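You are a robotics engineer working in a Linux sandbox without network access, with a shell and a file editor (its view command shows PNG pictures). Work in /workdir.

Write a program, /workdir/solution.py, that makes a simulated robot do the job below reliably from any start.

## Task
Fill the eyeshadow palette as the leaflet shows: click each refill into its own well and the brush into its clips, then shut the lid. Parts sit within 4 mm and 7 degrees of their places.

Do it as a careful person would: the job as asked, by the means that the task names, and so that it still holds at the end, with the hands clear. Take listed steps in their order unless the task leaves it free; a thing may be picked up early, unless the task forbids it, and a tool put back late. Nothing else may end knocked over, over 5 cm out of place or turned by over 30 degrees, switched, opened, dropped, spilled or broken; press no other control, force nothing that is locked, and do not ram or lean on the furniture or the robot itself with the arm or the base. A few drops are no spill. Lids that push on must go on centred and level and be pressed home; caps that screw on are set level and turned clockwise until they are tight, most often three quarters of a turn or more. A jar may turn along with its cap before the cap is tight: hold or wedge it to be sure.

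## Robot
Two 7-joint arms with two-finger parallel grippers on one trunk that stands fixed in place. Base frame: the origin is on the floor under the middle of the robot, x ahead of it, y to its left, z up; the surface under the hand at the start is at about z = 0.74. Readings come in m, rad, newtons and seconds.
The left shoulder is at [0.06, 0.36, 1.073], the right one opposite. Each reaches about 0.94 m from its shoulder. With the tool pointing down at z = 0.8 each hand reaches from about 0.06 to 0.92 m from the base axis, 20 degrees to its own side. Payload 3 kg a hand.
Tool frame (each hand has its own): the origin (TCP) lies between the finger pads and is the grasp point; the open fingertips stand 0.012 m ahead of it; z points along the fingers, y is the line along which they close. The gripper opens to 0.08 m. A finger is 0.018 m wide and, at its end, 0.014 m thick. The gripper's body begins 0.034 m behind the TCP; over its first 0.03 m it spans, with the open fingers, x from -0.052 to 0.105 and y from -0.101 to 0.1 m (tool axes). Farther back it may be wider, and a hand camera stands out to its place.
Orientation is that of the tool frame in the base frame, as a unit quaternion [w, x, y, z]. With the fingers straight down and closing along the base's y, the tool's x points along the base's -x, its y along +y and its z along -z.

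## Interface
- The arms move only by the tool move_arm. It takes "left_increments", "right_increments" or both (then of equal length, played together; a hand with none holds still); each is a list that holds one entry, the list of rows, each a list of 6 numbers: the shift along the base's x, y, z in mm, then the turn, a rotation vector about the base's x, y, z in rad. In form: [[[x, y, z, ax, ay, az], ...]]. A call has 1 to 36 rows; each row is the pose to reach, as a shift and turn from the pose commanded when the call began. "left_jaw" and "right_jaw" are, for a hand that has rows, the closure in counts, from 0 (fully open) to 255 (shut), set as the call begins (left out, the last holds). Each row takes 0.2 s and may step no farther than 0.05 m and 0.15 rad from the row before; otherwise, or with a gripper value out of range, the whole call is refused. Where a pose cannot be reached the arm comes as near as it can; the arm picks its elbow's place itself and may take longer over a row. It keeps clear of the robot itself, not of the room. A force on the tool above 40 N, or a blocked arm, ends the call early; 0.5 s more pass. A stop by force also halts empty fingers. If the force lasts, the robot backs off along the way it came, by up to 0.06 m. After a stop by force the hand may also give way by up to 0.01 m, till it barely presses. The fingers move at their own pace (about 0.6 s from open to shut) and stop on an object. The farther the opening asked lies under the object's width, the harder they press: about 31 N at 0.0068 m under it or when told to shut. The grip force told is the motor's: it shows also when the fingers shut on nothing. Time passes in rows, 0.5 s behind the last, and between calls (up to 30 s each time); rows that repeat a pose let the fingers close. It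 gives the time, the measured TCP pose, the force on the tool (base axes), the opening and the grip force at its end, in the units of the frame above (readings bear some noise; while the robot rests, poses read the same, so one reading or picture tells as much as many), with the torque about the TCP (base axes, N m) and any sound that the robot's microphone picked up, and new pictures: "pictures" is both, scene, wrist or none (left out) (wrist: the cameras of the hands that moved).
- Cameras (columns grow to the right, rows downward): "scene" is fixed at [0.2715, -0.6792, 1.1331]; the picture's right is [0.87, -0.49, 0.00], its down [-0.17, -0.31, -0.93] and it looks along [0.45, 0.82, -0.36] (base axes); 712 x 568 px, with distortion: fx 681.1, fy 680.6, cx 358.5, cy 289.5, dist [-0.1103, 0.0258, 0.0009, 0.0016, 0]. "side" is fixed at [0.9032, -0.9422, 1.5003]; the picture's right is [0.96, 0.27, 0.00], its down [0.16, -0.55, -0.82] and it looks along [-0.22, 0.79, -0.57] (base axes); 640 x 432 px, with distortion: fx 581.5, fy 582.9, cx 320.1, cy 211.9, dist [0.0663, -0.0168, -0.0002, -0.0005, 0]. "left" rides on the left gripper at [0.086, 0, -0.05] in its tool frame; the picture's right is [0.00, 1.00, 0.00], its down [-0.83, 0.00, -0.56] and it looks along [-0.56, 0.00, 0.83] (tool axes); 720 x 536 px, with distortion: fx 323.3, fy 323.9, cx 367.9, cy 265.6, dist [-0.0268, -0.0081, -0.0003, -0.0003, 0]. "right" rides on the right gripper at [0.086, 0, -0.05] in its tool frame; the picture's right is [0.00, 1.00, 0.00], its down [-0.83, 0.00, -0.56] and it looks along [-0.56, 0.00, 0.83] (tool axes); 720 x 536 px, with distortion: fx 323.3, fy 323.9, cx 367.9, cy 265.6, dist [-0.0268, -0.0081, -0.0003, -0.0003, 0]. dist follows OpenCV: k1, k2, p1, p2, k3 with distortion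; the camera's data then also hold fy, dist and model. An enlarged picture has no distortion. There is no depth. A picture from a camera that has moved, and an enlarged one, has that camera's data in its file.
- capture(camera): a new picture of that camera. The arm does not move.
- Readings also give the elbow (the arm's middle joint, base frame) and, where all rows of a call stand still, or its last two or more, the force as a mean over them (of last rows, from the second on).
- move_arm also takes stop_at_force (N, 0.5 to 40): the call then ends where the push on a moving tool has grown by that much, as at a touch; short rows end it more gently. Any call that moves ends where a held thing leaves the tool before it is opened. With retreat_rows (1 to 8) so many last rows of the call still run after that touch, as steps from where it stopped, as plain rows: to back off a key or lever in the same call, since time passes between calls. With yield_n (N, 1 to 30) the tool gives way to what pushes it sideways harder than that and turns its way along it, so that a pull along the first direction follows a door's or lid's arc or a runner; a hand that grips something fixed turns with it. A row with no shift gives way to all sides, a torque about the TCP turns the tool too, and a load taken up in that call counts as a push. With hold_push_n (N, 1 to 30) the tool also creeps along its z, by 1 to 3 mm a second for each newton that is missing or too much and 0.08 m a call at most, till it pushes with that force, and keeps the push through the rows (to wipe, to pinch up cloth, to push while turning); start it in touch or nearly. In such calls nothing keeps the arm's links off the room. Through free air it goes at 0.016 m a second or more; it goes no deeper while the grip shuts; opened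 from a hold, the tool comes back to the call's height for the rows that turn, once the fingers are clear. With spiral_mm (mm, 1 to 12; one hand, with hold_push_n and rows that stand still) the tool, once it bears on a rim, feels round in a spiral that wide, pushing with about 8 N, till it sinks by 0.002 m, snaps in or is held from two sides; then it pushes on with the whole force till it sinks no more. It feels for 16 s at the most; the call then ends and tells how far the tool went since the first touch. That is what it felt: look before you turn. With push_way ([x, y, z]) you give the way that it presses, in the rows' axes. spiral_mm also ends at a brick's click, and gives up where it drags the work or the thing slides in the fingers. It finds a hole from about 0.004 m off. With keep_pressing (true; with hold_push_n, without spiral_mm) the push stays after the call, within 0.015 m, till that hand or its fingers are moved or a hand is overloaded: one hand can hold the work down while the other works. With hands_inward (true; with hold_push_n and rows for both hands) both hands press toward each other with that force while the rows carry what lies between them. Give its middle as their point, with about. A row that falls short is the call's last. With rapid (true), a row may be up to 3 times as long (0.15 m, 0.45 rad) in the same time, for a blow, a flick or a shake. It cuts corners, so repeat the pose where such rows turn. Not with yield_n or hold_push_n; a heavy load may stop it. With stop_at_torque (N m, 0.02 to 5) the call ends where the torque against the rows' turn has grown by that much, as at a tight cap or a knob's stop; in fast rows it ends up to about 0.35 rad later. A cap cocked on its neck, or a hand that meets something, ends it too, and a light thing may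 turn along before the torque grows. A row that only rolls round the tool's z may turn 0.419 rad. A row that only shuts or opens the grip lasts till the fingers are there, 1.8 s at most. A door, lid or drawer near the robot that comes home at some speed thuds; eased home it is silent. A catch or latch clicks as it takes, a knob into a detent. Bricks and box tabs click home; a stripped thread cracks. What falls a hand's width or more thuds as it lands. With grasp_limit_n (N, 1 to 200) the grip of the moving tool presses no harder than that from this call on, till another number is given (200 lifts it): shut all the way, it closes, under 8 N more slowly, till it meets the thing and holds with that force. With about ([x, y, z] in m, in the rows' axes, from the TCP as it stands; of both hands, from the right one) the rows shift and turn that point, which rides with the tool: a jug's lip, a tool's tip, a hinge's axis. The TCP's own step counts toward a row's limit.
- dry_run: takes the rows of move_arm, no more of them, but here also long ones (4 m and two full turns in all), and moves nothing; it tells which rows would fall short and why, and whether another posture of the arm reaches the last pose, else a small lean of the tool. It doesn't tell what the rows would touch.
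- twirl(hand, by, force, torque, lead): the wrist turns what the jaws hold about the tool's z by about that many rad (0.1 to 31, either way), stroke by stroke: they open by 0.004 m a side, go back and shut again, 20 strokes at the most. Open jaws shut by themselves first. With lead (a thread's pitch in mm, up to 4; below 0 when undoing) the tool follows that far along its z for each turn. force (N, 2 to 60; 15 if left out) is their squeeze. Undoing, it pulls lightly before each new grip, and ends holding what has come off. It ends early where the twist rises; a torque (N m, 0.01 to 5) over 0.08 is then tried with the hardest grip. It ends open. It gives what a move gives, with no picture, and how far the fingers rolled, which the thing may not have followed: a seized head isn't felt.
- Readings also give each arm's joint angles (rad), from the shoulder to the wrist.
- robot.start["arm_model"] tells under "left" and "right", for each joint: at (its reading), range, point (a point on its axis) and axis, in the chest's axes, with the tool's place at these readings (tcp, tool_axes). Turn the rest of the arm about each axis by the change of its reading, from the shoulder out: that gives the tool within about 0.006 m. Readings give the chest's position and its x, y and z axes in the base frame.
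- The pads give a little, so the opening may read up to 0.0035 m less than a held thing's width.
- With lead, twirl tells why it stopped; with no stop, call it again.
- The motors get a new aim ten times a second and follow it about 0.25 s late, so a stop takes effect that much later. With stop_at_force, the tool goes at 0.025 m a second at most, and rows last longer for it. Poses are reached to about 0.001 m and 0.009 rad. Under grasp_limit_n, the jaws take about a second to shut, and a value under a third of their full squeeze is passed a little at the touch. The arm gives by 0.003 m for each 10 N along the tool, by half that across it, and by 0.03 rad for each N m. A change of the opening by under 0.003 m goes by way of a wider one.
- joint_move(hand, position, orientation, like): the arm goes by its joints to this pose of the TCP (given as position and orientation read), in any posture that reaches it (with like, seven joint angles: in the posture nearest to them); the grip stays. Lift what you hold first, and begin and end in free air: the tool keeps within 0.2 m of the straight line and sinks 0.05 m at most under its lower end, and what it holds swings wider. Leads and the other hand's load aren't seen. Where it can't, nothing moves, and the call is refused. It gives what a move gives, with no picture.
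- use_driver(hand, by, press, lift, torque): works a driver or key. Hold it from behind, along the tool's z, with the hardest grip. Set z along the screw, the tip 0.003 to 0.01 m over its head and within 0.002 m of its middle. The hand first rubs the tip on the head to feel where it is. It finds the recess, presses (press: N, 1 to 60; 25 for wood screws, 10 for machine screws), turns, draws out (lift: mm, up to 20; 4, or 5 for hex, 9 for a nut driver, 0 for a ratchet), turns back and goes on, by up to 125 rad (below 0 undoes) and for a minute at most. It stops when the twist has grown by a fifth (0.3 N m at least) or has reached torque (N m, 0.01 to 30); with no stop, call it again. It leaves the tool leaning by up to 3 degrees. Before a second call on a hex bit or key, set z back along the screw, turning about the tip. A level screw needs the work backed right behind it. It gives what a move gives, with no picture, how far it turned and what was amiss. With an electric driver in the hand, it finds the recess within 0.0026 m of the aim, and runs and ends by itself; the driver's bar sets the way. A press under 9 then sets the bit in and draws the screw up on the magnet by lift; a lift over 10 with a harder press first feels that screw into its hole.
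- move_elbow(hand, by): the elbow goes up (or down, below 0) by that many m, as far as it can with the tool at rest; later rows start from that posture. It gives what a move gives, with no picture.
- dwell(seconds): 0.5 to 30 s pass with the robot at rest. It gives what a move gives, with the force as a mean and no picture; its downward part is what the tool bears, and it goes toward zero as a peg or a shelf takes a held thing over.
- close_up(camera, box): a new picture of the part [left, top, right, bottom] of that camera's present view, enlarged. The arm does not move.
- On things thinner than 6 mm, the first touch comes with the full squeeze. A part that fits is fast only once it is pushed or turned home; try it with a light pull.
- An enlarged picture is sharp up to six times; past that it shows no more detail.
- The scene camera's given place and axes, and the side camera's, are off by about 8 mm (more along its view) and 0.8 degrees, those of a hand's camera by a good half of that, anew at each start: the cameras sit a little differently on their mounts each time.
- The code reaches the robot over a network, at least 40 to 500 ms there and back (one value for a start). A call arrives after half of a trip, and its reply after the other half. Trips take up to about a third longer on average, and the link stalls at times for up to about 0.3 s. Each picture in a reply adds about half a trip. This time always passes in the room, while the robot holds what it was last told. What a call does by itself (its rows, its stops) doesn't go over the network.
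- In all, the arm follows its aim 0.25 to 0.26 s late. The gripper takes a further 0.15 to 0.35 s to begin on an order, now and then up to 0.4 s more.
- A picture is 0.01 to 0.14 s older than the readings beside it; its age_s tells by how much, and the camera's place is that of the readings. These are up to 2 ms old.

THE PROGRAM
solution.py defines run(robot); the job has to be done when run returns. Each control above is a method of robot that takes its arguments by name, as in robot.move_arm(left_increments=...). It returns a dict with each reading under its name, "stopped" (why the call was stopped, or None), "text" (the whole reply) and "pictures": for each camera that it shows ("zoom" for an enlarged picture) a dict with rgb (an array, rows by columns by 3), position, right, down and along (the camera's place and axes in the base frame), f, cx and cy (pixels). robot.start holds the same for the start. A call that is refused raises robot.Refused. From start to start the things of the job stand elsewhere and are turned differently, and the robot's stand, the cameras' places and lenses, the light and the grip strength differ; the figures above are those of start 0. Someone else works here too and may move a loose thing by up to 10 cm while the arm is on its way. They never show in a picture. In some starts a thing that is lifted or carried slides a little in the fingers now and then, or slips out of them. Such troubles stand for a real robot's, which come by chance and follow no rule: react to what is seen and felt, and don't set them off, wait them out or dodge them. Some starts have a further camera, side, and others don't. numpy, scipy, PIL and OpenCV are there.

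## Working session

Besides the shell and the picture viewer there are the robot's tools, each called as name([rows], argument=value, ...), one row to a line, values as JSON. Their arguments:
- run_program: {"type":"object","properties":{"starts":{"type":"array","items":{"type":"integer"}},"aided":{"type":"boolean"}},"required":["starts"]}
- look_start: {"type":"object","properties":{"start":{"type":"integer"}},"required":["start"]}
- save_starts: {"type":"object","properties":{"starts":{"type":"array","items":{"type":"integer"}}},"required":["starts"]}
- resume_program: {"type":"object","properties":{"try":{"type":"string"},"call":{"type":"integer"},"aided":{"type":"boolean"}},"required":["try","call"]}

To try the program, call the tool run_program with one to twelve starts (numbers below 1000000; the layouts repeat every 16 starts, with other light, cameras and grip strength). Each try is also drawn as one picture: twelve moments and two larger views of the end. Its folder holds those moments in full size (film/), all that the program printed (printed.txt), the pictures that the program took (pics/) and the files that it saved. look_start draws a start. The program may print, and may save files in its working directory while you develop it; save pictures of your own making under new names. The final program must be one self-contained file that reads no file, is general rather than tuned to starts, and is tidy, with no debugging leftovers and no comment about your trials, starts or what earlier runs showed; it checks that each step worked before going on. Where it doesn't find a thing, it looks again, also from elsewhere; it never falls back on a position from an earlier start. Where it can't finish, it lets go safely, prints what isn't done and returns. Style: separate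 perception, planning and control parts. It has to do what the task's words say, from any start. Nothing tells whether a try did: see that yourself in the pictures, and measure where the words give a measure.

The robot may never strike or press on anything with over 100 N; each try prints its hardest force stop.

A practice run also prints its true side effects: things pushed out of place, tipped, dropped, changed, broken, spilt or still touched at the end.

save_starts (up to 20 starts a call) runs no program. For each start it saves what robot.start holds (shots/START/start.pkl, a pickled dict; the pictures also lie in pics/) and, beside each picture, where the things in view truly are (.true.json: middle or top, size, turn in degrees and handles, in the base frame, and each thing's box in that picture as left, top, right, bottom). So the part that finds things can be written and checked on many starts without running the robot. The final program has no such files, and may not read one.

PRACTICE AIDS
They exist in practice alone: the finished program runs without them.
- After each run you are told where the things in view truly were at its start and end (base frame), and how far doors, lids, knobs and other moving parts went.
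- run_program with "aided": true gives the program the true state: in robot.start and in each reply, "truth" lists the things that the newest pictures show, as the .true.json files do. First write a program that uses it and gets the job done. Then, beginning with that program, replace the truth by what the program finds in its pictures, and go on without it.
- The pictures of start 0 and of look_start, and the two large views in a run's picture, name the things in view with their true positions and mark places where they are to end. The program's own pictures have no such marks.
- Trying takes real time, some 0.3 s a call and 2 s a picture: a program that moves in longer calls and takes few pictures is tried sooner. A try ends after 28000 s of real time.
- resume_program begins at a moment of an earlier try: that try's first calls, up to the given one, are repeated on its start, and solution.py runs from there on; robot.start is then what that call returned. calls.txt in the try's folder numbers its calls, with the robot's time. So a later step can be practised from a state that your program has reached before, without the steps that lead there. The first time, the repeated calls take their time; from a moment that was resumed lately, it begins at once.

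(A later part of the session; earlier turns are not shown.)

```bash
cd /workdir && cat src/4_job.py
```

```text
# ======================================================================================
# The job.
# ======================================================================================

SURVEYS = [{"left": [(0.55, 0.27, 1.12, 0, 0.2, 0), (0.66, 0.33, 1.08, 0, -0.05, 0)],
            "right": [(0.55, -0.17, 1.12, 0, 0.2, 0), (0.66, -0.22, 1.08, 0, -0.05, 0)]},
           {"left": [(0.66, 0.42, 1.06, 0.15, 0.1, -0.8), (0.62, 0.1, 1.06, 0, 0.35, -0.3)],
            "right": [(0.66, -0.35, 1.06, -0.15, 0.1, 0.8), (0.68, -0.05, 1.06, 0, 0.1, 0.2)]}]
ATTEMPTS = 14
TROUBLES = (Setback, ValueError, ArithmeticError, cv2.error)        # a fit or a plan may also fail numerically


class Job:
    def __init__(self, robot):
        self.link = Link(robot)
        self.arms = {hand: Arm(self.link, hand) for hand in HANDS}
        self.world = World()
        self.busy = None            # the hand that works; the other one is parked
        self.held = None            # the name of the part in the busy hand, and its grip
        self.calibrated = False
        self.unsure = set()         # things that may not be where the world has them
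        self.picks = {name: [] for name in PARTS}       # the picks that were tried
        self.means = {name: [] for name in PARTS}       # and the means of getting at each part
        self.presses = 0            # the presses in vain since the last pick

    @property
    def arm(self):
        return self.arms[self.busy]

    def stances(self):
        return {hand: arm.stance for hand, arm in self.arms.items()}

    # ---- getting about ---------------------------------------------------------------

    def park(self, hand):
        self.busy = hand
        if effort(self.arm.stance, PARKED[hand]) > 0.02:
            self.travel(PARKED[hand], WIDEST)
        if abs(self.arm.joints[2]) > 0.3:
            self.arm.unwind()

    def use(self, hand):
        """Makes a hand the busy one, after parking the other."""
        self.park(HANDS[1 - HANDS.index(hand)])
        if abs(self.arms[hand].joints[2]) > 0.9:
            self.park(hand)
        self.busy = hand

    def travel(self, goal, opening=None):
        """Takes the busy hand to a stance by a free path, and its fingers to an opening."""
        name, grip = self.held or (None, None)
        held = Box(grip, part_box(name).half) if name else None
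        obstacles = self.world.obstacles(name)
        if opening is not None and slack(self.busy, self.arm.stance, opening, obstacles)[0][0] < 0:
            self.arm.move(backed(self.arm.stance, 0.02), SLOW)
        path = plan_path(self.busy, self.arm.stance, goal, max(self.arm.opening, opening or 0), obstacles, held)
        if path is None:
            raise Setback(f"no free path for the {self.busy} hand")
        for stance in path:
            self.arm.move(stance, CARRYING if name else FAST, opening)
            if name and not self.arm.holds(name):
                raise Setback(f"the {name} slipped out of the fingers")
        if opening is not None and abs(self.arm.opening - opening) > 2 * MM:
            self.arm.set_fingers(opening)

    def descend(self, stance):
        """The last stretch to a stance; tells whether nothing was felt in the way."""
        self.arm.move(backed(stance, BACK_OFF / 2), SLOW)
        return self.arm.move(stance, CREEPING * 1.5, stop_at_force=7)

    def back_off(self):
        self.arm.move(backed(self.arm.stance), SLOW)

    # ---- finding things --------------------------------------------------------------

    def survey(self, round_):
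        """Whole views of the table from both hands; from other places in every other round."""
        views = []
        for hand in sorted(HANDS, key=lambda hand: hand != self.busy):
            self.use(hand)
            for stance in SURVEYS[round_ % len(SURVEYS)][hand]:
                self.travel(np.array(stance), WIDEST)
                views.append(self.arm.look())
        return views

    def find_case(self, views):
        world = self.world
        for spot in spot_case(self.overview_of(views)):
            self.use("left" if spot[1, 3] > 0 else "right")
            self.travel(viewing_stance(self.busy, origin(spot), 0.34, 0, -0.1), WIDEST)
            case, agreeing = orient_case(self.arm.look_at(origin(spot), 0.11), spot, world.seated)
            if agreeing > 0.6:
                return case
        raise Setback("the case was not found")

    def calibrate_cameras(self):
        cases = []
        for hand in sorted(HANDS, key=lambda hand: hand != self.busy):
            self.use(hand)
            views = []
            for stance in plan_calibration(self.world, hand):
                self.travel(stance, WIDEST)
                views.append(self.arm.look_at(origin(self.world.case), 0.1))
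            case, agreeing = calibrate(views, self.world.case) if len(views) > 2 else (None, 0)
            if agreeing <= 0.6:
                raise Setback(f"the {hand} camera could not be calibrated on the case")
            cases.append(case)
        self.world.case = frame((origin(cases[0]) + origin(cases[1])) / 2, cases[1][:3, :3])
        self.world.table = self.world.case[2, 3] - CASE_HEIGHT

    def overview_of(self, views):
        leaflet = [] if self.world.leaflet is None else leaflet_boxes(self.world.leaflet)
        return Overview(views, self.world.table, grown(leaflet, 6 * MM))

    def explore(self, round_):
        """Finds the leaflet, the case, the boards and the parts, or those of them that have moved."""
        world = self.world
        self.unsure.add(CASE)
        views = self.survey(round_)
        if not self.calibrated:
            self.find_surroundings(views)
        world.case = self.find_case(views)
        if not self.calibrated:
            self.calibrate_cameras()
            self.find_surroundings(views)
            self.calibrated = True
        overview = self.overview_of(views)
        world.boards = find_boards(overview)
        self.unsure.discard(CASE)
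        spots = {name: self.spots_of(overview, name) for name in PARTS if name not in world.seated}
        for name in sorted(spots, key=lambda name: sum(spot[1, 3] for spot in spots[name][:1]), reverse=self.busy == "left"):
            known = [world.loose[name]] if name in world.loose else []
            if name in self.unsure or not any(length(origin(a) - origin(b)) < 0.015 for a in known for b in spots[name]):
                self.examine(name, spots[name] + known + [world.seat(name)] * bool(self.picks[name]), round_ > 0)

    def find_surroundings(self, views):
        overview = Overview(views, self.world.table)
        self.world.wall, self.world.leaflet = find_wall(overview), find_leaflet(overview)
        if self.world.leaflet is None:
            raise Setback("the leaflet was not found")

    @staticmethod
    def spots_of(overview, name):
        return spot_brush(overview) if name == BRUSH else spot_refill(overview, name)

    def close_view(self, point, radius, other_eye=None):
        """An enlarged picture of the surroundings of a point; None if no hand can get one."""
        hand, stance = plan_look(self.world, point, self.stances(), self.busy, other_eye)
        if hand is None:
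            return None
        self.use(hand)
        self.travel(stance, WIDEST)
        return self.arm.look_at(point, radius)

    def pose_near(self, name, spot, thorough):
        """The pose of a part that lies near a spot, from close views; None if it isn't seen."""
        radius = 0.075 if name == BRUSH else 0.045
        screens = self.world.low_things(name)
        view = self.close_view(origin(spot), radius)
        if view is None:
            return None
        pose = None if name == BRUSH else fit_refill(view, name, spot, screens)
        if name == BRUSH or pose is None and thorough:
            second = self.close_view(origin(spot), radius, origin(view.pose)) or view
            return fit_brush([view, second], spot) if name == BRUSH else fit_refill(second, name, spot, screens)
        return pose

    def examine(self, name, spots, thorough=True):
        """Looks at the spots in turn until the part is found; tells whether it was."""
        self.world.loose.pop(name, None)
        for spot in spots:
            pose = self.pose_near(name, spot, thorough)
            if pose is not None and 2 * MM < pose[2, 3] - self.world.table < 45 * MM:
                self.world.loose[name] = pose
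                self.unsure.discard(name)
                return True
        return False

    def locate(self, name, round_):
        """Makes sure where a part lies: where it was last, or else anywhere on the table."""
        if name in self.unsure and name in self.world.loose:
            self.examine(name, [self.world.loose[name]])
        if name not in self.world.loose or CASE in self.unsure:
            self.explore(round_)
        if name not in self.world.loose:
            raise Setback(f"the {name} was not found")

    def check_case(self, round_):
        view = self.close_view(origin(self.world.case), 0.1)
        case, agreeing = fit_case([view] if view else [], self.world.case, self.world.seated, rough=True)
        if agreeing > 0.5:
            self.world.case = case
        else:
            self.explore(round_)

    def measure(self, name, near, radius=0.04):
        """The pose of a part close to the fingers, and the view that shows it."""
        view = self.arm.look_at(origin(near), max(radius, 0.055) if name == BRUSH else radius)
        if name == BRUSH:
            return fit_brush([view], near), view
        pose = fit_refill(view, name, near, self.world.low_things(name))
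        return track_refill(view, near, self.world.low_things(name)) if pose is None else pose, view

    # ---- moving a part ---------------------------------------------------------------

    def pick(self, name, option):
        """Takes a part up, after one more look at it from just above."""
        self.picks[name].append(option)
        self.presses = 0
        self.use(option.hand)
        self.travel(backed(option.stance), option.opening)
        self.unsure.add(name)
        pose, _ = self.measure(name, self.world.loose[name])
        if pose is None:
            del self.world.loose[name]
            raise Setback(f"the {name} is no longer where it was")
        self.world.loose[name] = pose
        shallower = [(shift(z=lift * MM) @ pose, lift) for lift in (0, 0.5, 1, 1.5)]
        final = pick_options(self.world, name, self.busy, shallower, [(option.grip, 0)], near=option.stance, keep_yaw=True)[0]
        if not np.isfinite(final.cost) or effort(final.stance, option.stance) > 0.02:
            raise Setback(f"the {name} lies otherwise than expected")
        if abs(final.opening - option.opening) > 2 * MM:
            self.arm.set_fingers(final.opening)
        if not self.descend(final.stance) and effort(self.arm.stance, final.stance) > 2 * MM:
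            raise Setback(f"the fingers met something on the way to the {name}")
        self.held = name, option.grip
        self.link.sounds.clear()
        self.arm.set_fingers(0)
        self.back_off()
        if not self.arm.holds(name):
            raise Setback(f"the fingers missed the {name}")

    def let_go(self, opening):
        name, grip = self.held
        self.world.loose[name] = self.arm.tool @ grip
        self.arm.set_fingers(max(opening, self.arm.opening + 5 * MM))
        self.held = None
        self.back_off()

    def lay_down(self, attitudes):
        name, grip = self.held
        option = rest_options(self.world, name, self.busy, [grip], attitudes, self.arm.stance)[0]
        if not np.isfinite(option.cost):
            raise Setback(f"there is no place for the {name}")
        self.travel(backed(option.stance))
        self.descend(option.stance)
        self.let_go(option.opening)

    def shove(self, name, shove):
        self.use(shove.hand)
        self.travel(backed(shove.stance), 0)
        self.unsure.add(name)
        self.descend(shove.stance)
        if shove.from_above:
            self.arm.drag(np.r_[shove.way, 0, 0, 0])
        else:
            self.arm.move(shove.stance + np.r_[shove.way, 0, 0, 0], CREEPING * 2, stop_at_force=7)
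        self.world.loose[name] = shift(*(self.arm.stance - shove.stance)[:2]) @ self.world.loose[name]
        self.back_off()

    def aim_at_seat(self, name, near):
        """Measures the held part and the case in one picture; gives the way to let go, from there."""
        world = self.world
        pose, view = self.measure(name, self.arm.tool @ self.held[1], 0.055)
        if pose is None or abs((inverse(self.arm.tool) @ pose)[1, 3]) > 3 * MM:
            raise Setback(f"the {name} is not seen between the fingers")
        self.held = name, inverse(self.arm.tool) @ pose
        case, agreeing = fit_case([view], world.case, world.seated, [Box(pose, part_box(name).half + MM)])
        if agreeing < 0.5:
            self.unsure.add(CASE)
            raise Setback("the case is no longer where it was")
        world.case = case
        option = seat_options(world, name, self.busy, [self.held[1]], np.arange(0, 5, 0.5), near=near, keep_yaw=True)[0]
        if not np.isfinite(option.cost) or effort(option.stance, near) > 0.06:
            raise Setback(f"the {name} sits too badly in the fingers")
        return option

    def set_in(self, name):
        """Carries the held part to its seat, lines it up by sight and lets it go."""
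        option = seat_options(self.world, name, self.busy, [self.held[1]], near=self.arm.stance)[0]
        self.travel(option.stance + np.r_[0, 0, 0.02, 0, 0, 0])
        option = self.aim_at_seat(name, option.stance)
        self.arm.move(option.stance + np.r_[0, 0, 0.008, 0, 0, 0], SLOW)
        for look in range(6):
            self.arm.move(option.stance, CREEPING)
            option = self.aim_at_seat(name, option.stance)
            miss = inverse(tools_at(option.stance)[0] @ option.grip) @ self.arm.tool @ option.grip
            beside = length(miss[:2, 3] * [0.3 if name == BRUSH else 1, 1])
            if beside < 0.7 * MM and abs(yaw_of(miss)) < DEG and miss[2, 3] < (1 + 0.5 * look) * MM:
                break
        self.let_go(option.opening)
        pose, _ = self.measure(name, self.world.seat(name))
        if pose is None:
            raise Setback(f"the {name} is not seen in its seat")
        self.world.loose[name] = pose
        self.unsure.discard(name)

    def click_home(self, name):
        """Presses a part that lies at its seat until it snaps; one that lies a little aside is slid in first."""
        hand, stance = plan_press(self.world, name, self.stances(), self.busy)
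        if hand is None:
            raise Setback(f"no hand can press the {name}")
        self.use(hand)
        self.travel(backed(stance, 0.015), 0)
        self.unsure.add(name)
        self.presses += 1
        self.arm.move(stance, SLOW)
        slide = slide_to_seat(self.world, name)
        if slide is not None:
            self.arm.drag(slide)
        for force in (4, 8):
            self.arm.press(-UP, 0.014, force)
            if self.link.heard("snap", "click"):
                break
        self.back_off()
        if not self.link.heard("snap", "click"):
            raise Setback(f"the {name} did not snap in")
        self.link.sounds.clear()
        del self.world.loose[name]
        self.world.seated.append(name)
        self.presses = 0

    def fetch(self, name, attempt):
        """Takes a part to its seat, or else nearer to that: out of a corner, or to where a better grip is had."""
        means, plan = choose_means(self.world, name, self.busy, self.picks[name], self.means[name])
        if plan is None:
            raise Setback(f"no hand can get at the {name}")
        self.means[name].append(means)
        if means == "shove":
            self.shove(name, plan)
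            return
        self.swing_lid(attempt, LID_RAISED if means == "raise the lid" else LID_OPEN)
        self.pick(name, plan.pick)
        if plan.attitudes is None:
            self.set_in(name)
        else:
            self.lay_down(plan.attitudes)

    def fill(self, name, attempt):
        """One try at getting a part from where it lies into its seat."""
        self.locate(name, attempt)
        if not lies_at_seat(self.world, name) or self.presses >= 3:
            self.fetch(name, attempt)
        if name not in self.unsure and lies_at_seat(self.world, name):
            self.click_home(name)

    # ---- the lid ---------------------------------------------------------------------

    def begin_stroke(self, strokes, attempt, opening):
        """Takes a hand to the first stance of a stroke, another one at each attempt; gives the rest."""
        if not strokes:
            raise Setback("no hand can get at the lid")
        stroke = strokes[attempt % len(strokes)]
        self.use(stroke.hand)
        self.travel(stroke.entry, opening)
        if not self.arm.move(stroke.stances[0], CREEPING * 1.5, stop_at_force=7):
            self.arm.move(stroke.entry, SLOW)
            raise Setback("the fingers met something on the way to the lid")
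        return stroke

    def sweep(self, stances):
        for stretch in np.array_split(stances, len(stances) // 16 + 1):
            if self.arm.play(tools_at(stretch), stop_at_force=12):
                raise Setback("the lid does not give way")

    def swing_lid(self, attempt, angle):
        """Open fingers go along with the lid until it is wide open; to raise it they come back pinching it."""
        if list(self.world.lid_angles) == [angle]:
            return
        stroke = self.begin_stroke(plan_swings(self.world), attempt, WALL_OPENING)
        self.world.lid_angles = np.linspace(LID_RAISED, LID_OPEN, 4)
        try:
            self.sweep(stroke.stances[1:])
            if angle == LID_RAISED:
                self.arm.set_fingers(0, grasp_limit_n=GENTLE_GRIP)
                if self.arm.opening < 0.8 * MM:
                    raise Setback("the fingers missed the lid")
            self.sweep(stroke.stances[-2::-1])
        finally:
            self.arm.set_fingers(WALL_OPENING, grasp_limit_n=FULL_GRIP)
            self.arm.move(stroke.entry, SLOW)
        self.world.lid_angles = [angle]

    def shut_lid(self, attempt):
        """Pushes the lid down from behind until it clicks; a lid too near the leaflet is raised first."""
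        if attempt % 3 == 0:
            self.check_case(attempt // 3)
        pushes = plan_pushes(self.world, LID_OPEN)
        if not pushes or pushes[0].cost > 0.4 and attempt % 2 == 0:
            self.swing_lid(attempt // 2, LID_RAISED)
            pushes = plan_pushes(self.world, LID_RAISED)
        stroke = self.begin_stroke(pushes, attempt // 2, 0)
        self.world.lid_angles = np.linspace(0, LID_OPEN, 10)
        self.link.sounds.clear()
        self.sweep(stroke.stances[1:-1])
        for force in (5, 10):
            self.arm.press(-UP, 0.014, force)
            if self.link.heard("snap", "click"):
                break
        down = abs(self.arm.stance[2] - stroke.stances[-1][2]) < 2.5 * MM
        self.back_off()
        if not (down and self.link.heard("snap", "click")):
            raise Setback("the lid did not click shut")
        self.world.lid_angles = [0]

    # ---- the whole -------------------------------------------------------------------

    def recover(self):
        """After a setback the hand comes clear; what it still holds is laid down, or set down where it is."""
        if self.held and not self.arm.holds(self.held[0]):
            self.world.loose[self.held[0]] = self.arm.tool @ self.held[1]
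            self.world.loose[self.held[0]][2, 3] = self.world.table + 0.01
            self.held = None
        if self.busy and self.arm.stalls > 1:
            self.arm.unwind()
        if self.busy and self.arm.stance[2] < self.world.table + 0.045:
            self.back_off()
        if self.held:
            try:
                self.lay_down(FROM_SIDE + FROM_BACK)
            except Setback:
                self.set_down()

    def set_down(self):
        if self.held:
            self.arm.move(np.r_[self.arm.stance[:2], self.world.table, self.arm.stance[3:]], SLOW, stop_at_force=3)
            self.let_go(0)

    def persist(self, step, done):
        """Repeats a step, with the number of the attempt, until it is done."""
        troubled = False
        for attempt in range(ATTEMPTS):
            try:
                if troubled:
                    self.recover()
                troubled = False
                step(attempt)
            except TROUBLES as trouble:
                print(f"setback: {trouble}")
                troubled = True
            if done():
                return True
        return False

    def do(self):
        """Does the steps in their order; gives those that are not done."""
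        world = self.world
        steps = [("finding the things", self.explore, lambda: self.calibrated)]
        steps += [(f"putting in the {name}", partial(self.fill, name), partial(world.seated.__contains__, name))
                  for name in PARTS]
        steps += [("shutting the lid", self.shut_lid, lambda: max(world.lid_angles) == 0)]
        for index, (title, step, done) in enumerate(steps):
            if not self.persist(step, done):
                return [title for title, _, _ in steps[index:]]
            print(f"done: {title}")
        return []

    def finish(self):
        self.recover()
        self.park(self.busy)


def run(robot):
    job = Job(robot)
    left_over = job.do()
    try:
        job.finish()
    except TROUBLES as trouble:
        print(f"setback: {trouble}")
    print("not done: " + ", ".join(left_over) if left_over else "the palette is filled and shut")
```

```bash
cd /workdir && cat src/1_perception.py | sed -n 1,330p
```

```text
# ======================================================================================
# Perception.  A thing is first spotted in views of the table warped as if seen from
# above; then its edges are fitted in enlarged pictures.
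# ======================================================================================

# A tint is log(red / green), log(blue / green), log(green), against the white of the case.
TINTS = {"purple": (0.24, 0.59, -1.1), "pink": (0.545, 0.23, -0.65), "cream": (0.025, -0.205, -0.3),
         "teal": (-0.93, 0.0, -0.6), "brown": (0.345, -0.275, -1.3), "orange": (0.54, -0.71, -0.9),
         "mat": (0.0, -0.01, -0.75)}
MAP_STEP = 2 * MM
MAP_X, MAP_Y = np.arange(0.33, 1.05, MAP_STEP), np.arange(-0.58, 0.68, MAP_STEP)

Edges = namedtuple("Edges", "points along outward response weight", defaults=[1.0])


class Camera:
    """What has been learnt of a hand's camera: how it sits on its mount, and its colour cast."""

    def __init__(self):
        self.mount = np.eye(4)
        self.white = np.zeros(3, np.float32)


class View:
    """A picture without distortion, with its camera and the boxes of the hand in front of it."""

    def __init__(self, picture, camera, hand_boxes):
        self.lens = np.array([[picture["f"], 0, picture["cx"]],
                              [0, picture.get("fy", picture["f"]), picture["cy"]], [0, 0, 1]])
        rgb = np.asarray(picture["rgb"])
        if picture.get("dist") is not None:
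            rgb = cv2.undistort(rgb, self.lens, np.asarray(picture["dist"], float))
        logs = np.log(cv2.GaussianBlur(rgb.astype(np.float32), (0, 0), 0.7) + 3)
        self.raw = np.dstack([logs[..., 0] - logs[..., 1], logs[..., 2] - logs[..., 1], logs[..., 1]])
        axes = np.array([picture["right"], picture["down"], picture["along"]]).T
        self.told = frame(picture["position"], Rotation.from_matrix(axes).as_matrix())
        self.camera, self.hand_boxes = camera, hand_boxes

    @property
    def pose(self):
        return self.told @ self.camera.mount

    @property
    def tints(self):
        return self.raw - self.camera.white

    def pixels(self, points_in_camera):
        scaled = points_in_camera @ self.lens.T
        return scaled[..., :2] / np.maximum(scaled[..., 2:], 1e-6)

    def project(self, points):
        return self.pixels(apply(inverse(self.pose), points))

    def pixels_per_metre(self, point):
        return self.lens[0, 0] / max(apply(inverse(self.pose), point)[2], 0.02)

    def covers(self, points):
        pixels = self.project(points)
        return ((pixels > 3) & (pixels < np.array(self.raw.shape[1::-1]) - 4)).all(-1)

    def shows(self, points, screens=()):
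        return self.covers(points) & ~blocked(origin(self.pose), points, [*self.hand_boxes, *screens])

    def tints_at(self, points, screens=()):
        """The tints at a grid of points; NaN where the view does not show them."""
        values = sample(self.tints, self.project(points))
        values[~self.shows(points, screens)] = np.nan
        return values


def sample(image, pixels):
    grid = pixels.astype(np.float32).reshape(-1, pixels.shape[-2], 2)
    values = cv2.remap(image, grid, None, cv2.INTER_LINEAR, borderMode=cv2.BORDER_REPLICATE)
    return values.reshape(pixels.shape[:-1] + image.shape[2:])


def tint_distance(tints, name):
    """How many usual spreads the tints lie from a thing's own."""
    own = np.array(TINTS[name], np.float32)
    spread = (np.array([0.03, 0.05, 0.45]) + np.array([0.09, 0.13, 0]) * np.abs(own)).astype(np.float32)
    return length((tints - own) / spread)


def likeness(tints, name):
    return np.exp(-0.5 * tint_distance(tints, name) ** 2)


def brightness(tints):
    return tints[..., 2]


def whiteness(tints):
    return 2 * tints[..., 1] - tints[..., 0] + tints[..., 2]


def warmth(tints):
    return tints[..., 0] - tints[..., 1]


def grid_on(pose, half, count=9):
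    x, y = np.meshgrid(*(np.linspace(-h, h, count) for h in half[:2]))
    return apply(pose, np.dstack([x, y, 0 * x]))


# ---- spotting ------------------------------------------------------------------------

class Overview:
    """Views of the table warped onto a level plane at about the height of the things on it."""

    def __init__(self, views, table, screens=()):
        self.views, self.table, self.screens = views, table, screens
        x, y = np.meshgrid(MAP_X, MAP_Y)
        points = np.dstack([x, y, np.full_like(x, table + 0.011)])
        self.layers = np.array([view.tints_at(points, screens) for view in views])

    def map(self, feature):
        """A feature of the tints, averaged over the views that show each place."""
        layers = feature(self.layers)
        shown = np.isfinite(layers).sum(0)
        merged = np.nansum(layers, 0) / np.maximum(shown, 1)
        merged[shown == 0] = np.median(merged[shown > 0])
        return merged.astype(np.float32)


def stencil(pattern, yaw, radius):
    """A pattern, given as a function of a thing's own x and y in mm, as a turned kernel."""
    steps = np.arange(-int(radius / MAP_STEP), int(radius / MAP_STEP) + 1) * MAP_STEP / MM
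    x, y = np.meshgrid(steps, steps)
    cos, sin = np.cos(yaw), np.sin(yaw)
    return np.asarray(pattern(cos * x + sin * y, cos * y - sin * x), np.float32)


def mean_under(image, pattern, yaw, radius):
    kernel = stencil(pattern, yaw, radius)
    return cv2.filter2D(image, -1, kernel / kernel.sum(), borderType=cv2.BORDER_REPLICATE)


def within(x, y, half_x, half_y):
    return (np.abs(x) < half_x) & (np.abs(y) < half_y)


def best_spots(score_at, yaws, height, count, apart, least):
    """The poses with the highest scores, given a map of scores for each yaw."""
    best = np.full((len(MAP_Y), len(MAP_X)), -np.inf)
    best_yaw = np.zeros_like(best)
    for yaw in yaws:
        score = score_at(yaw)
        best_yaw[score > best] = yaw
        best = np.maximum(best, score)
    spots = []
    while len(spots) < count and best.max() > least:
        row, column = np.unravel_index(best.argmax(), best.shape)
        spots.append(level(MAP_X[column], MAP_Y[row], height, best_yaw[row, column]))
        best[np.hypot(MAP_X - MAP_X[column], (MAP_Y - MAP_Y[row])[:, None]) < apart] = -np.inf
    return spots


def plate_contrast(image, yaw, half_x, half_y):
    """How much a rectangle stands out from its surroundings, mostly on its weakest side."""
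    radius = np.hypot(half_x + 12, half_y + 12) * MM
    steps = []
    for sign in (-1, 1):
        for side in (lambda x, y, at: within(sign * x - half_x - at, y, 4, half_y),
                     lambda x, y, at: within(x, sign * y - half_y - at, half_x, 4)):
            inner = stencil(lambda x, y: side(x, y, -5), yaw, radius)
            outer = stencil(lambda x, y: side(x, y, 5), yaw, radius)
            steps.append(cv2.filter2D(image, -1, inner / inner.sum() - outer / outer.sum()))
    return 0.7 * np.min(steps, 0) + 0.3 * np.mean(steps, 0)


def spot_case(overview):
    """Likely poses of the case, each of which may still be half a turn off."""
    image = overview.map(whiteness)
    return best_spots(lambda yaw: plate_contrast(image, yaw, *CASE_HALF / MM),
                      np.arange(0, 180, 5) * DEG, overview.table + CASE_HEIGHT, 3, 0.06, 0.1)


def spot_refill(overview, name):
    image = overview.map(lambda tints: likeness(tints, name))
    inner = mean_under(image, lambda x, y: np.hypot(x, y) < 13, 0, 0.04)
    around = mean_under(image, lambda x, y: np.abs(np.hypot(x, y) - 34) < 5, 0, 0.04)
    return best_spots(lambda _: inner - 1.5 * around, [0], overview.table + 0.01, 3, 0.04, 0.08)


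def spot_brush(overview):
    """Likely poses of the brush: a dark bar with copper at both ends."""
    light = overview.map(brightness)
    red = overview.map(lambda tints: np.clip(tints[..., 0], 0, 0.35))

    def score_at(yaw):
        def mean(image, x0, y0, half_x):
            return mean_under(image, lambda x, y: within(x - x0, y - y0, half_x, 3), yaw, 0.05)
        flanks = np.minimum(mean(light, 0, -12, 30), mean(light, 0, 12, 30))
        ends = np.minimum(mean(red, -40, 0, 7), mean(red, 40, 0, 7))
        return np.minimum(flanks - mean(light, 0, 0, 30), 4 * (ends - mean(red, 0, 0, 26)))

    return best_spots(score_at, np.arange(0, 180, 6) * DEG, overview.table + 0.01, 3, 0.05, 0.1)


# ---- fitting edges -------------------------------------------------------------------

def step_in(feature, inside):
    """The response to an edge inside which a feature is higher (inside = 1) or lower (-1)."""
    def response(profiles, _):
        values = np.exp(feature(profiles))
        return inside * (np.roll(values, 2, 1) - np.roll(values, -2, 1)) / values.mean(1, keepdims=True)
    return response


def line_on(own):
    """The response to the first thin line of another colour, going outward over a ground of this tint."""
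    def response(profiles, steps_per_mm):
        hue, other = length((profiles - own)[..., :2]), length((profiles - own) * [1, 1, 0.25])
        lines = cv2.morphologyEx(other, cv2.MORPH_TOPHAT, np.ones((1, int(1.6 * steps_per_mm) | 1), np.uint8))
        lines = cv2.GaussianBlur(lines, (31, 1), 0.15 * steps_per_mm)
        inward = range(int(1.1 * steps_per_mm) + 1, int(2.4 * steps_per_mm) + 2)
        ground = np.mean([np.roll(hue, k, 1) for k in inward], 0) / (0.2 * length(own[:2]) + 0.02)
        earlier = np.max([np.roll(lines, k, 1) for k in inward], 0) / 0.02
        return cv2.GaussianBlur(0.17 * lines / (lines + 0.05) / (1 + ground ** 4 + earlier ** 4), (31, 1), 0.25 * steps_per_mm)
    return response


def border_of(own):
    """The response to the border of a patch of this tint against any other colour."""
    def response(profiles, steps_per_mm):
        rgb = np.exp(profiles[..., 2:] + profiles * [1, 1, 0])
        steps = (np.roll(rgb, 2, 1) - np.roll(rgb, -2, 1)) / rgb.mean((1, 2), keepdims=True)
        other = length((profiles - own) * [1, 1, 0.08])
        near = range(2, int(steps_per_mm) + 3)
        inside, outside = (np.min([np.roll(other, side * k, 1) for k in near], 0) for side in (1, -1))
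        return length(steps - 0.7 * steps.mean(2, keepdims=True)) * np.clip(outside / (inside + 0.02) - 1, 0, 1)
    return response


def rectangle_edges(pose, half, response, count=9, share=0.8):
    outward = np.repeat([[1, 0, 0], [0, 1, 0], [-1, 0, 0], [0, -1, 0]], count, 0)
    along = np.cross(UP, outward)
    offsets = np.tile(np.linspace(-share, share, count), 4)[:, None]
    points = (outward + along * offsets) * np.array([half[0], half[1], 0])
    return placed_edges(pose, Edges(points, along, outward, response))


def some_edges(edges, keep):
    return edges._replace(points=edges.points[keep], along=edges.along[keep], outward=edges.outward[keep])


def placed_edges(pose, edges):
    axes = pose[:3, :3].T
    return edges._replace(points=apply(pose, edges.points), along=edges.along @ axes, outward=edges.outward @ axes)


def shown_edges(edges, view, pose, screens=()):
    return some_edges(edges, view.shows(apply(pose, edges.points), screens))


def find_marks(view, tints, in_camera, edges, reach):
    """Looks across each edge for its place in the picture: the model's points, the pixels found,
    the direction across the edge in weighted m per pixel, and whether there was a clear edge."""
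    points = apply(in_camera, edges.points)
    pixels = view.pixels(points)
    along = unit(view.pixels(apply(in_camera, edges.points + edges.along * 1e-4)) - pixels)
    across = along[:, ::-1] * [1, -1]
    outward = view.pixels(apply(in_camera, edges.points + edges.outward * 1e-4)) - pixels
    across *= np.where((across * outward).sum(1) < 0, -1, 1)[:, None]
    scale = view.lens[0, 0] / np.maximum(points[:, 2], 0.02)
    step = max(0.1 * MM, 0.6 / scale.mean())
    margin = int(2.4 * MM / step) + 4
    offsets = np.arange(-int(reach / step) - margin, int(reach / step) + margin + 1) * step
    line = pixels[:, None] + (across * scale[:, None])[:, None] * offsets[:, None]
    profiles = np.mean([sample(tints, line + (along * scale[:, None] * side * 3 * step)[:, None])
                        for side in range(-4, 5)], 0)
    response = edges.response(profiles, MM / step)[:, margin - 1:1 - margin]
    offsets = offsets[margin - 1:1 - margin]
    best = (response * (1 - 0.4 * (offsets / reach) ** 2))[:, 1:-1].argmax(1) + 1
    before, peak, after = (response[np.arange(len(best)), best + k] for k in (-1, 0, 1))
    fine = np.clip(0.5 * (before - after) / np.minimum(before - 2 * peak + after, -1e-9), -1, 1)
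    found = pixels + across * (scale * (offsets[best] + fine * step))[:, None]
    return edges.points, found, edges.weight * across / scale[:, None], peak > 0.035


def count_found(view, pose, edges):
    """How many points of the edges a view shows just where they should be."""
    if not len(edges.points):
        return 0
    points, found, across, clear = find_marks(view, view.tints, inverse(view.pose) @ pose, edges, MM)
    return (clear & (np.abs(((view.project(apply(pose, points)) - found) * across).sum(1)) < 0.23 * MM)).sum()


def fit_edges(views, in_camera, edges_in, spread, reaches, tolerance=0.3 * MM):
    """Finds the numbers x, each about 0 within its spread, for which a thing at in_camera(x, view)
    has the edges_in(x, view) where the views show them.  Also gives the share that agrees."""
    x, spread, agreeing = np.zeros(len(spread)), np.array(spread, float), 0.0
    tints = [view.tints for view in views]

    def misses(numbers):
        return np.concatenate([((view.pixels(apply(in_camera(numbers, view), points)) - found) * across).sum(1)
                               for view, (points, found, across, _) in marks])

    for reach in reaches:
        marks = [(view, find_marks(view, image, in_camera(x, view), edges, reach))
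                 for view, image in zip(views, tints) for edges in edges_in(x, view) if len(edges.points)]
        if not marks:
            return x, 0.0
        clear = np.concatenate([mark[3] for _, mark in marks])
        for softness in (reach, reach / 3, reach / 6):
            miss = misses(x)
            slope = np.array([misses(x + nudge) - miss for nudge in np.eye(len(x)) * 1e-6]).T / 1e-6
            weights = clear / (1 + (miss / softness) ** 2) ** 2 / max(tolerance, reach / 4) ** 2
            x = x - np.linalg.solve((slope.T * weights) @ slope + np.diag(spread ** -2),
                                    (slope.T * weights) @ miss + x / spread ** 2)
        agreeing = (clear & (np.abs(misses(x)) < tolerance)).sum() / max(len(clear), 12)
    return x, agreeing


def fit_pose(views, guess, edges_at, spread, reaches, tolerance=0.3 * MM):
    """fit_edges for a pose near a guess; the spread is in mm and degrees, in the thing's own axes."""
    x, agreeing = fit_edges(views, lambda x, view: inverse(view.pose) @ guess @ twist(x),
                            lambda x, view: edges_at(view, guess @ twist(x)),
                            np.array(spread) * np.repeat([MM, DEG], 3), np.array(reaches) * MM, tolerance)
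    return guess @ twist(x), agreeing


# ---- the refills ---------------------------------------------------------------------

RING_MARKS = 9


def ring_edges(eye, own):
```

```bash
cd /workdir && cat src/1_perception.py | sed -n 330,650p
```

```text
def ring_edges(eye, own):
    """The silver ring on a refill's top, but for a side that merges with the outline from this eye."""
    ring = rectangle_edges(shift(z=REFILL_HALF[2]), [RING_HALF] * 2, line_on(own), RING_MARKS, 0.85)
    sight = eye - ring.points
    return some_edges(ring, (sight[:, 2] > 0.01) & (sight[:, 2] > -0.8 * (sight * ring.outward).sum(1)))


def outline_edges(eye, own):
    """The outline of a refill, a box with rounded edges, from an eye in its frame."""
    core, axes, marks = REFILL_HALF - REFILL_ROUNDING, np.eye(3), []
    for (i, j, k), a, b in itertools.product(((0, 1, 2), (1, 2, 0), (2, 0, 1)), (-1, 1), (-1, 1)):
        if (a * eye[j] > core[j]) != (b * eye[k] > core[k]):
            middle = a * core[j] * axes[j] + b * core[k] * axes[k]
            outward = unit(np.cross(axes[i], eye - middle))
            outward *= np.sign(outward @ middle)
            marks += [(middle + REFILL_ROUNDING * outward + share * core[i] * axes[i], axes[i], outward)
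                      for share in np.linspace(-0.8, 0.8, 2 if i == 2 else 4)]
    return Edges(*np.array(marks).transpose(1, 0, 2), border_of(own), 0.35)


def corners_of(outline):
    """The four corners of an outline that is about a quadrilateral, clockwise in the picture."""
    first = outline[length(outline - outline.mean(0)).argmax()]
    third = outline[length(outline - first).argmax()]
    aside = (outline - first) @ ((third - first)[::-1] * [1, -1])
    return np.array([first, outline[aside.argmax()], third, outline[aside.argmin()]], float)


def faces_near(view, name, point, roughest):
    """The corners of the smooth patches of a refill's colour, the nearest to a point first."""
    per_mm = view.pixels_per_metre(point) * MM
    tints = cv2.GaussianBlur(view.tints, (0, 0), 0.2 * per_mm)
    disc = cv2.getStructuringElement(cv2.MORPH_ELLIPSE, (int(1.2 * per_mm) | 1,) * 2)
    roughness = length(cv2.morphologyEx(tints, cv2.MORPH_GRADIENT, disc) * [1, 1, 0.5])
    mask = ((tint_distance(tints, name) < 4) & (roughness < roughest)).astype(np.uint8)
    mask = cv2.morphologyEx(mask, cv2.MORPH_OPEN, disc, iterations=2)
    patches = [corners_of(outline[:, 0]) for outline in cv2.findContours(mask, cv2.RETR_LIST, cv2.CHAIN_APPROX_NONE)[0]
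               if 11 < np.sqrt(cv2.contourArea(outline)) / per_mm < 36]
    return sorted(patches, key=lambda corners: length(corners.mean(0) - view.project(point)))[:3]


def poses_from_face(view, corners, face, half):
    """The two poses at which a refill shows these corners of a face, given in its own frame."""
    model = np.array([(-1, 1, 0), (1, 1, 0), (1, -1, 0), (-1, -1, 0)]) * [*half, 0]
    _, turns, shifts, _ = cv2.solvePnPGeneric(model, corners, view.lens, None, flags=cv2.SOLVEPNP_IPPE)
    return [view.pose @ twist(np.r_[moved[:, 0], turned[:, 0]]) @ inverse(face) for turned, moved in zip(turns, shifts)]


def faces(view, pose):
    """Whether a refill turns its top toward a view."""
    return apply(inverse(pose), origin(view.pose))[2] > REFILL_HALF[2]


def refill_guesses(view, name, near, ring_shown):
    """Rough poses of a refill near a pose, from a face that is taken for its top or else its underside."""
    face, half = (turn(), 12 * MM) if ring_shown else (turn(x=np.pi), 14 * MM)
    if ring_shown == faces(view, near):
        yield near
    for roughest in (0.09, 0.05, 0.16):
        for corners in faces_near(view, name, origin(near), roughest):
            yield from (pose for pose in poses_from_face(view, corners, face @ shift(z=REFILL_HALF[2]), (half, half))
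                        if length(origin(pose) - origin(near)) < 0.08)


def face_tint(view, pose):
    """The tint of a refill's top or underside, whichever a view shows."""
    face = pose @ shift(z=REFILL_HALF[2] * np.sign(apply(inverse(pose), origin(view.pose))[2]))
    return np.median(sample(view.tints, view.project(grid_on(face, (0.01, 0.01)))), (0, 1))


def fit_refill_from(view, guess, screens, spread=(8, 8, 8, 15, 15, 10)):
    """Fits a refill to its ring, or to its outline too where some of the ring is out of sight.
    Gives the share of both that is found, and the pose."""
    own = face_tint(view, guess)

    def ring_and_outline(pose):
        eye = apply(inverse(pose), origin(view.pose))
        return [shown_edges(edges(eye, own), view, pose, screens) for edges in (ring_edges, outline_edges)]

    def edges_at(_, pose):
        ring, outline = ring_and_outline(pose)
        return [ring] if len(ring.points) == 4 * RING_MARKS else [ring, outline]

    pose, _ = fit_pose([view], guess, edges_at, spread, [2.5, 1.5, 0.8, 0.5], 0.22 * MM)
    counts = [(count_found(view, pose, edges), len(edges.points)) for edges in ring_and_outline(pose)]
    found, shown = np.array([1, 0.6]) @ counts
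    in_picture = view.covers(apply(pose, CORNERS * REFILL_HALF)).sum() > 5
    return in_picture * found / max(shown, 8), pose


def track_refill(view, known, screens):
    """The pose of a refill that has hardly moved, whatever glare does to its colour; None if it isn't there."""
    share, pose = fit_refill_from(view, known, screens, (3, 3, 3, 2, 2, 2))
    return pose if share > 0.7 and length(origin(pose) - origin(known)) < 6 * MM else None


def fit_refill(view, name, near, screens=()):
    """The pose of a refill that lies near a pose, however it is turned; None if it isn't seen.  Less
    evidence will do where it was expected.  An outline without a ring counts only if no ring is seen."""
    def best_fit(ring_shown):
        best = 0.0, None
        for guess in refill_guesses(view, name, near, ring_shown):
            if tint_distance(face_tint(view, guess), name) > 4:
                continue
            share, pose = fit_refill_from(view, guess, screens)
            expected = length(origin(pose) - origin(near)) < 3 * MM and angle_between(pose[:3, 2], near[:3, 2]) < 4 * DEG
            if ring_shown == faces(view, pose) and share + 0.1 * expected > best[0]:
                best = share + 0.1 * expected, pose
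            if best[0] > 0.95:
                break
        return best

    merit, pose = best_fit(True)
    if merit > 0.6:
        return pose if merit > 0.76 else None
    merit, pose = best_fit(False)
    return pose if merit > 0.88 else None


# ---- the case ------------------------------------------------------------------------

def seated_ring(view, case, name):
    """The ring of a refill in its well; it isn't found there on a refill of another colour."""
    seat = seat_of(name)
    own = face_tint(view, case @ seat)
    eye = apply(inverse(case @ seat), origin(view.pose))
    return placed_edges(seat, ring_edges(eye, own if tint_distance(own, name) < 4 else np.array(TINTS[name], np.float32)))


def case_edges(view, case, filled, screens=()):
    """The rings of the seated refills, the rims of the empty wells and the outline of the case's top,
    as far as they show."""
    rings = [shown_edges(seated_ring(view, case, name), view, case, screens) for name in WELLS if name in filled]
    screens = [*screens, *grown(case_boxes(case)[1:], MM)]
    screens += [Box(case @ seat_of(name), part_box(name).half + 2 * MM) for name in filled]
    rims = [rectangle_edges(shift(*seat_of(name)[:2, 3]), [WELL_HALF] * 2, step_in(brightness, -1), 7)
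            for name in WELLS if name not in filled]
    outline = rectangle_edges(np.eye(4), CASE_HALF, step_in(whiteness, 1), 12)
    return rings + [shown_edges(edges, view, case, screens) for edges in (*rims, outline)]


def fit_case(views, guess, filled, screens=(), rough=False):
    """The pose of the case near a guess, and the share of its edges that agree."""
    def edges_at(view, pose):
        return case_edges(view, pose, filled, screens)

    if rough:
        return fit_pose(views, guess, edges_at, [10, 10, 5, 0.01, 0.01, 6], [14, 9, 5, 3, 1.5], 0.6 * MM)
    return fit_pose(views, guess, edges_at, [3, 3, 1, 0.1, 0.1, 2], [4, 2, 1, 0.7])


def orient_case(view, spot, filled):
    """The best fit of the case over its quarter turns about a spot."""
    fits = [fit_case([view], spot @ turn(z=k * np.pi / 2), filled, rough=True) for k in range(4)]
    return max(fits, key=lambda fit: fit[1])


def calibrate(views, guess):
    """Fits the case and a camera's mount to its views of the empty case from several sides, and
    takes the camera's white from them.  Gives the case's pose and the share of edges that agree."""
    camera = views[0].camera

    def in_camera(x, view):
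        return inverse(view.pose @ twist(x[4:])) @ guess @ level(*x[:4])

    x, agreeing = fit_edges(views, in_camera,
                            lambda x, view: case_edges(view, view.pose @ in_camera(x, view), ())[:-1],
                            [0.01, 0.01, 0.004, 0.05] + [0.008] * 3 + [0.015] * 3,
                            np.array([14, 9, 5, 3, 1.5, 1, 0.7]) * MM)
    case = guess @ level(*x[:4])
    if agreeing > 0.6:
        camera.mount = camera.mount @ twist(x[4:])
        bar = grid_on(case @ shift(9 * MM), (4 * MM, 60 * MM))
        tints = np.array([view.tints_at(bar) for view in views]).reshape(-1, 3)
        camera.white = camera.white + np.nanmedian(tints, 0)
    return case, agreeing


# ---- the brush -----------------------------------------------------------------------

def unlike_handle(tints):
    """Low on the black handle; a shadow on wood is as dark, but warmer."""
    return brightness(tints) + 2 * np.clip(warmth(tints), 0, 0.5)


def brush_facing(view, brush):
    """The direction, across the brush and in its frame, in which it faces a view."""
    return unit(apply(inverse(brush), origin(view.pose)) * [0, 1, 1])


def brush_edges(view, brush):
    """The rims of the two ferrules, and the handle's sides unless they face its own shadow."""
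    axis, facing = np.array([1.0, 0, 0]), brush_facing(view, brush)
    sideways = np.cross(axis, facing)
    places = np.linspace(-0.9, 0.9, 16)[:, None] * HANDLE_HALF * axis
    sides = [Edges(places + outward * BRUSH_RADIUS, np.tile(axis, (16, 1)), np.tile(outward, (16, 1)),
                   step_in(unlike_handle, -1))
             for outward in (sideways, -sideways) if brush[2, :3] @ outward > -0.25]
    angles = np.tile(np.linspace(-0.7, 0.7, 7), 2)[:, None]
    radial = np.cos(angles) * facing + np.sin(angles) * sideways
    ends = np.repeat([axis, -axis], 7, 0)
    rims = Edges(ends * HANDLE_HALF + radial * BRUSH_RADIUS, np.cross(axis, radial), ends,
                 step_in(lambda tints: 2 * tints[..., 0] + 0.3 * tints[..., 2], -1))
    return [shown_edges(edges, view, brush) for edges in (*sides, rims)]


def brush_probes(view, brush):
    """Rows of points in the brush's frame: on the handle, beside it, on its ends and on the ferrules."""
    facing = brush_facing(view, brush)
    sideways = np.cross([1, 0, 0], facing)
    handle, end, ferrule = np.linspace(-27, 27, 9), np.linspace(23, 30.5, 9), np.linspace(33, 40, 9)
    rows = [(handle, 3 * sideways), (handle, -3 * sideways), (handle, 8 * sideways), (handle, -8 * sideways),
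            (end, 5 * facing), (-end, 5 * facing), (ferrule, 5 * facing), (-ferrule, 5 * facing)]
    return np.array([np.outer(places, [1, 0, 0]) + offset for places, offset in rows]) * MM


def copper_contrast(redness):
    """How much redder than the handle's end the duller ferrule is, from the redness along brush_probes."""
    return (redness[..., 6:] - redness[..., 4:6]).min(-1)


def brush_guesses(view, near):
    """A pose, and then the few different ones near it at which a view best shows a black bar between copper ends."""
    yield near
    nudges = np.array(list(itertools.product(np.arange(-24, 25, 2), np.arange(-18, 19, 1.5), [0]))) * MM
    image = cv2.GaussianBlur(np.dstack([unlike_handle(view.tints), view.tints[..., 0]]), (0, 0),
                             0.7 * MM * view.pixels_per_metre(origin(near)))
    scored = []
    for yaw, slope in itertools.product(np.arange(-16, 17, 2) * DEG, np.array([0, -9, 9]) * DEG):
        pose = near @ turn(z=yaw) @ turn(y=slope)
        points = brush_probes(view, pose).reshape(-1, 3) + nudges[:, None]
        light, red = sample(image, view.project(apply(pose, points))).reshape(-1, 8, 9, 2).transpose(3, 0, 1, 2)
        contrast = np.percentile(light[:, 2:4].min(1) - light[:, :2].max(1), 35, axis=1)
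        scores = contrast + 6 * np.minimum(copper_contrast(red.mean(2)), 0.25) - abs(slope)
        scored += [(scores[k], pose @ shift(*nudges[k])) for k in np.argsort(-scores)[:30]]
    for _ in range(4):
        _, guess = max(scored, key=lambda entry: entry[0])
        yield guess
        scored = [(score - 10 * (length(origin(pose) - origin(guess)) < 6 * MM and abs(pose[2, 0] - guess[2, 0]) < 0.05), pose)
                  for score, pose in scored]


def fit_brush(views, near):
    """The pose of the brush near another; None if it isn't seen.  A single view tells little of its
    height, which is then taken to be about that of `near`."""
    spread, reaches, least_copper = (([5, 5, 7, 0.01, 8, 4], [6, 4, 2.5, 1.5, 1], 0.12) if len(views) > 1
                                     else ([4, 3, 1, 0.01, 3, 3], [4, 2.5, 1.5, 1], 0.08))
    best = 0.7, None
    for guess in itertools.chain.from_iterable(brush_guesses(view, near) for view in views):
        pose, agreeing = fit_pose(views, guess, brush_edges, spread, reaches, 0.8 * MM)
        red = np.array([sample(view.tints, view.project(apply(pose, brush_probes(view, pose)))) for view in views])
        if agreeing > best[0] and copper_contrast(red[..., 0].mean(2)).max() > least_copper:
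            best = agreeing, pose
        if best[0] > 0.9:
            break
    return best[1]


# ---- the boards, the leaflet and the wall --------------------------------------------

MAT_HALF = BOARD_HALF - 8 * MM


def find_leaflet(overview):
    """The pose of the middle of the leaflet's foot, with x pointing behind it; None if none is seen."""
    image = overview.map(whiteness)

    def score_at(yaw):
        def mean(x0, y0, half_x, half_y):
            return mean_under(image, lambda x, y: within(x - x0, y - y0, half_x, half_y), yaw, 0.25)
        front = [mean(9, y, 6, 50) - mean(-9, y, 6, 50) for y in (-150, -50, 50, 150)]
        ends = [mean(15, side * 195, 12, 10) - mean(15, side * 230, 12, 10) for side in (-1, 1)]
        return np.mean(front, 0) + np.min(front, 0) + np.min(ends, 0)

    def edges_at(view, pose):
        face = leaflet_face(np.eye(4)) @ shift(z=LEAFLET_SLOPE / 2) @ turn(y=-np.pi / 2)
        edges = rectangle_edges(face, (LEAFLET_SLOPE / 2, LEAFLET_HALF_WIDTH), step_in(whiteness, 1), 24, 0.95)
        return [shown_edges(some_edges(edges, edges.points[:, 2] < 0.13), view, pose)]

    for spot in best_spots(score_at, np.arange(-21, 22, 3) * DEG, overview.table, 1, 0.1, 0.3):
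        return fit_pose(overview.views, spot, edges_at, [12, 8, 0.01, 0.01, 0.01, 3], [18, 12, 8, 5, 3], 2 * MM)[0]
    return None


def find_wall(overview):
    """The y at which the table ends against the wall on the left, or else up to which it is seen."""
    x, y = np.meshgrid(np.arange(0.45, 0.6, 0.004), np.arange(NEAREST_WALL - 0.02, 0.9, 0.002))
    points = np.dstack([x, y, np.full_like(x, overview.table)])
    profile = np.ma.masked_invalid([warmth(view.tints_at(points)) for view in overview.views]).mean((0, 2))
    steps = (profile[:-6] - profile[6:]).filled(0)
    if steps.max() > 0.2:
        return y[steps.argmax() + 3, 0]
    return y[profile.filled(0) > 0.3].max(initial=NEAREST_WALL)


def find_boards(overview):
    """The boxes of the grey boards, and of the cradles that stand on one of them."""
    image = overview.map(lambda tints: likeness(tints, "mat"))

    def score_at(yaw):
        inside = mean_under(image, lambda x, y: within(x, y, *MAT_HALF / MM), yaw, 0.135)
        around = mean_under(image, lambda x, y: within(x, y, *MAT_HALF / MM + 10) & ~within(x, y, *MAT_HALF / MM), yaw, 0.135)
        return inside - around

    def edges_at(view, pose):
        return [shown_edges(rectangle_edges(np.eye(4), MAT_HALF, step_in(warmth, -1), 14), view, pose, overview.screens)]

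    boxes = []
    for spot in best_spots(score_at, np.arange(0, 180, 4) * DEG, overview.table + BOARD_HEIGHT, 2, 0.14, 0.45):
        board = fit_pose(overview.views, spot, edges_at, [5, 5, 0.01, 0.01, 0.01, 3], [8, 5, 3], 2 * MM)[0]
        boxes.append(box((-100, 100), (-75, 75), (-9, 0), board))
        for side in (-1, 1):
            cradles = [box((x - 4, x + 4), (side * 27, side * 50), (0, 11), board) for x in (-28, 28)]
            places = [(apply(cradle.pose, np.outer(np.arange(-6, 7, 3) * MM, [0, 1, 0]))[:, :2]
                       - [MAP_X[0], MAP_Y[0]]) / MAP_STEP for cradle in cradles]
            if sample(image, np.array(places)).mean(1).max() < 0.45:
                boxes += cradles
    return boxes
```

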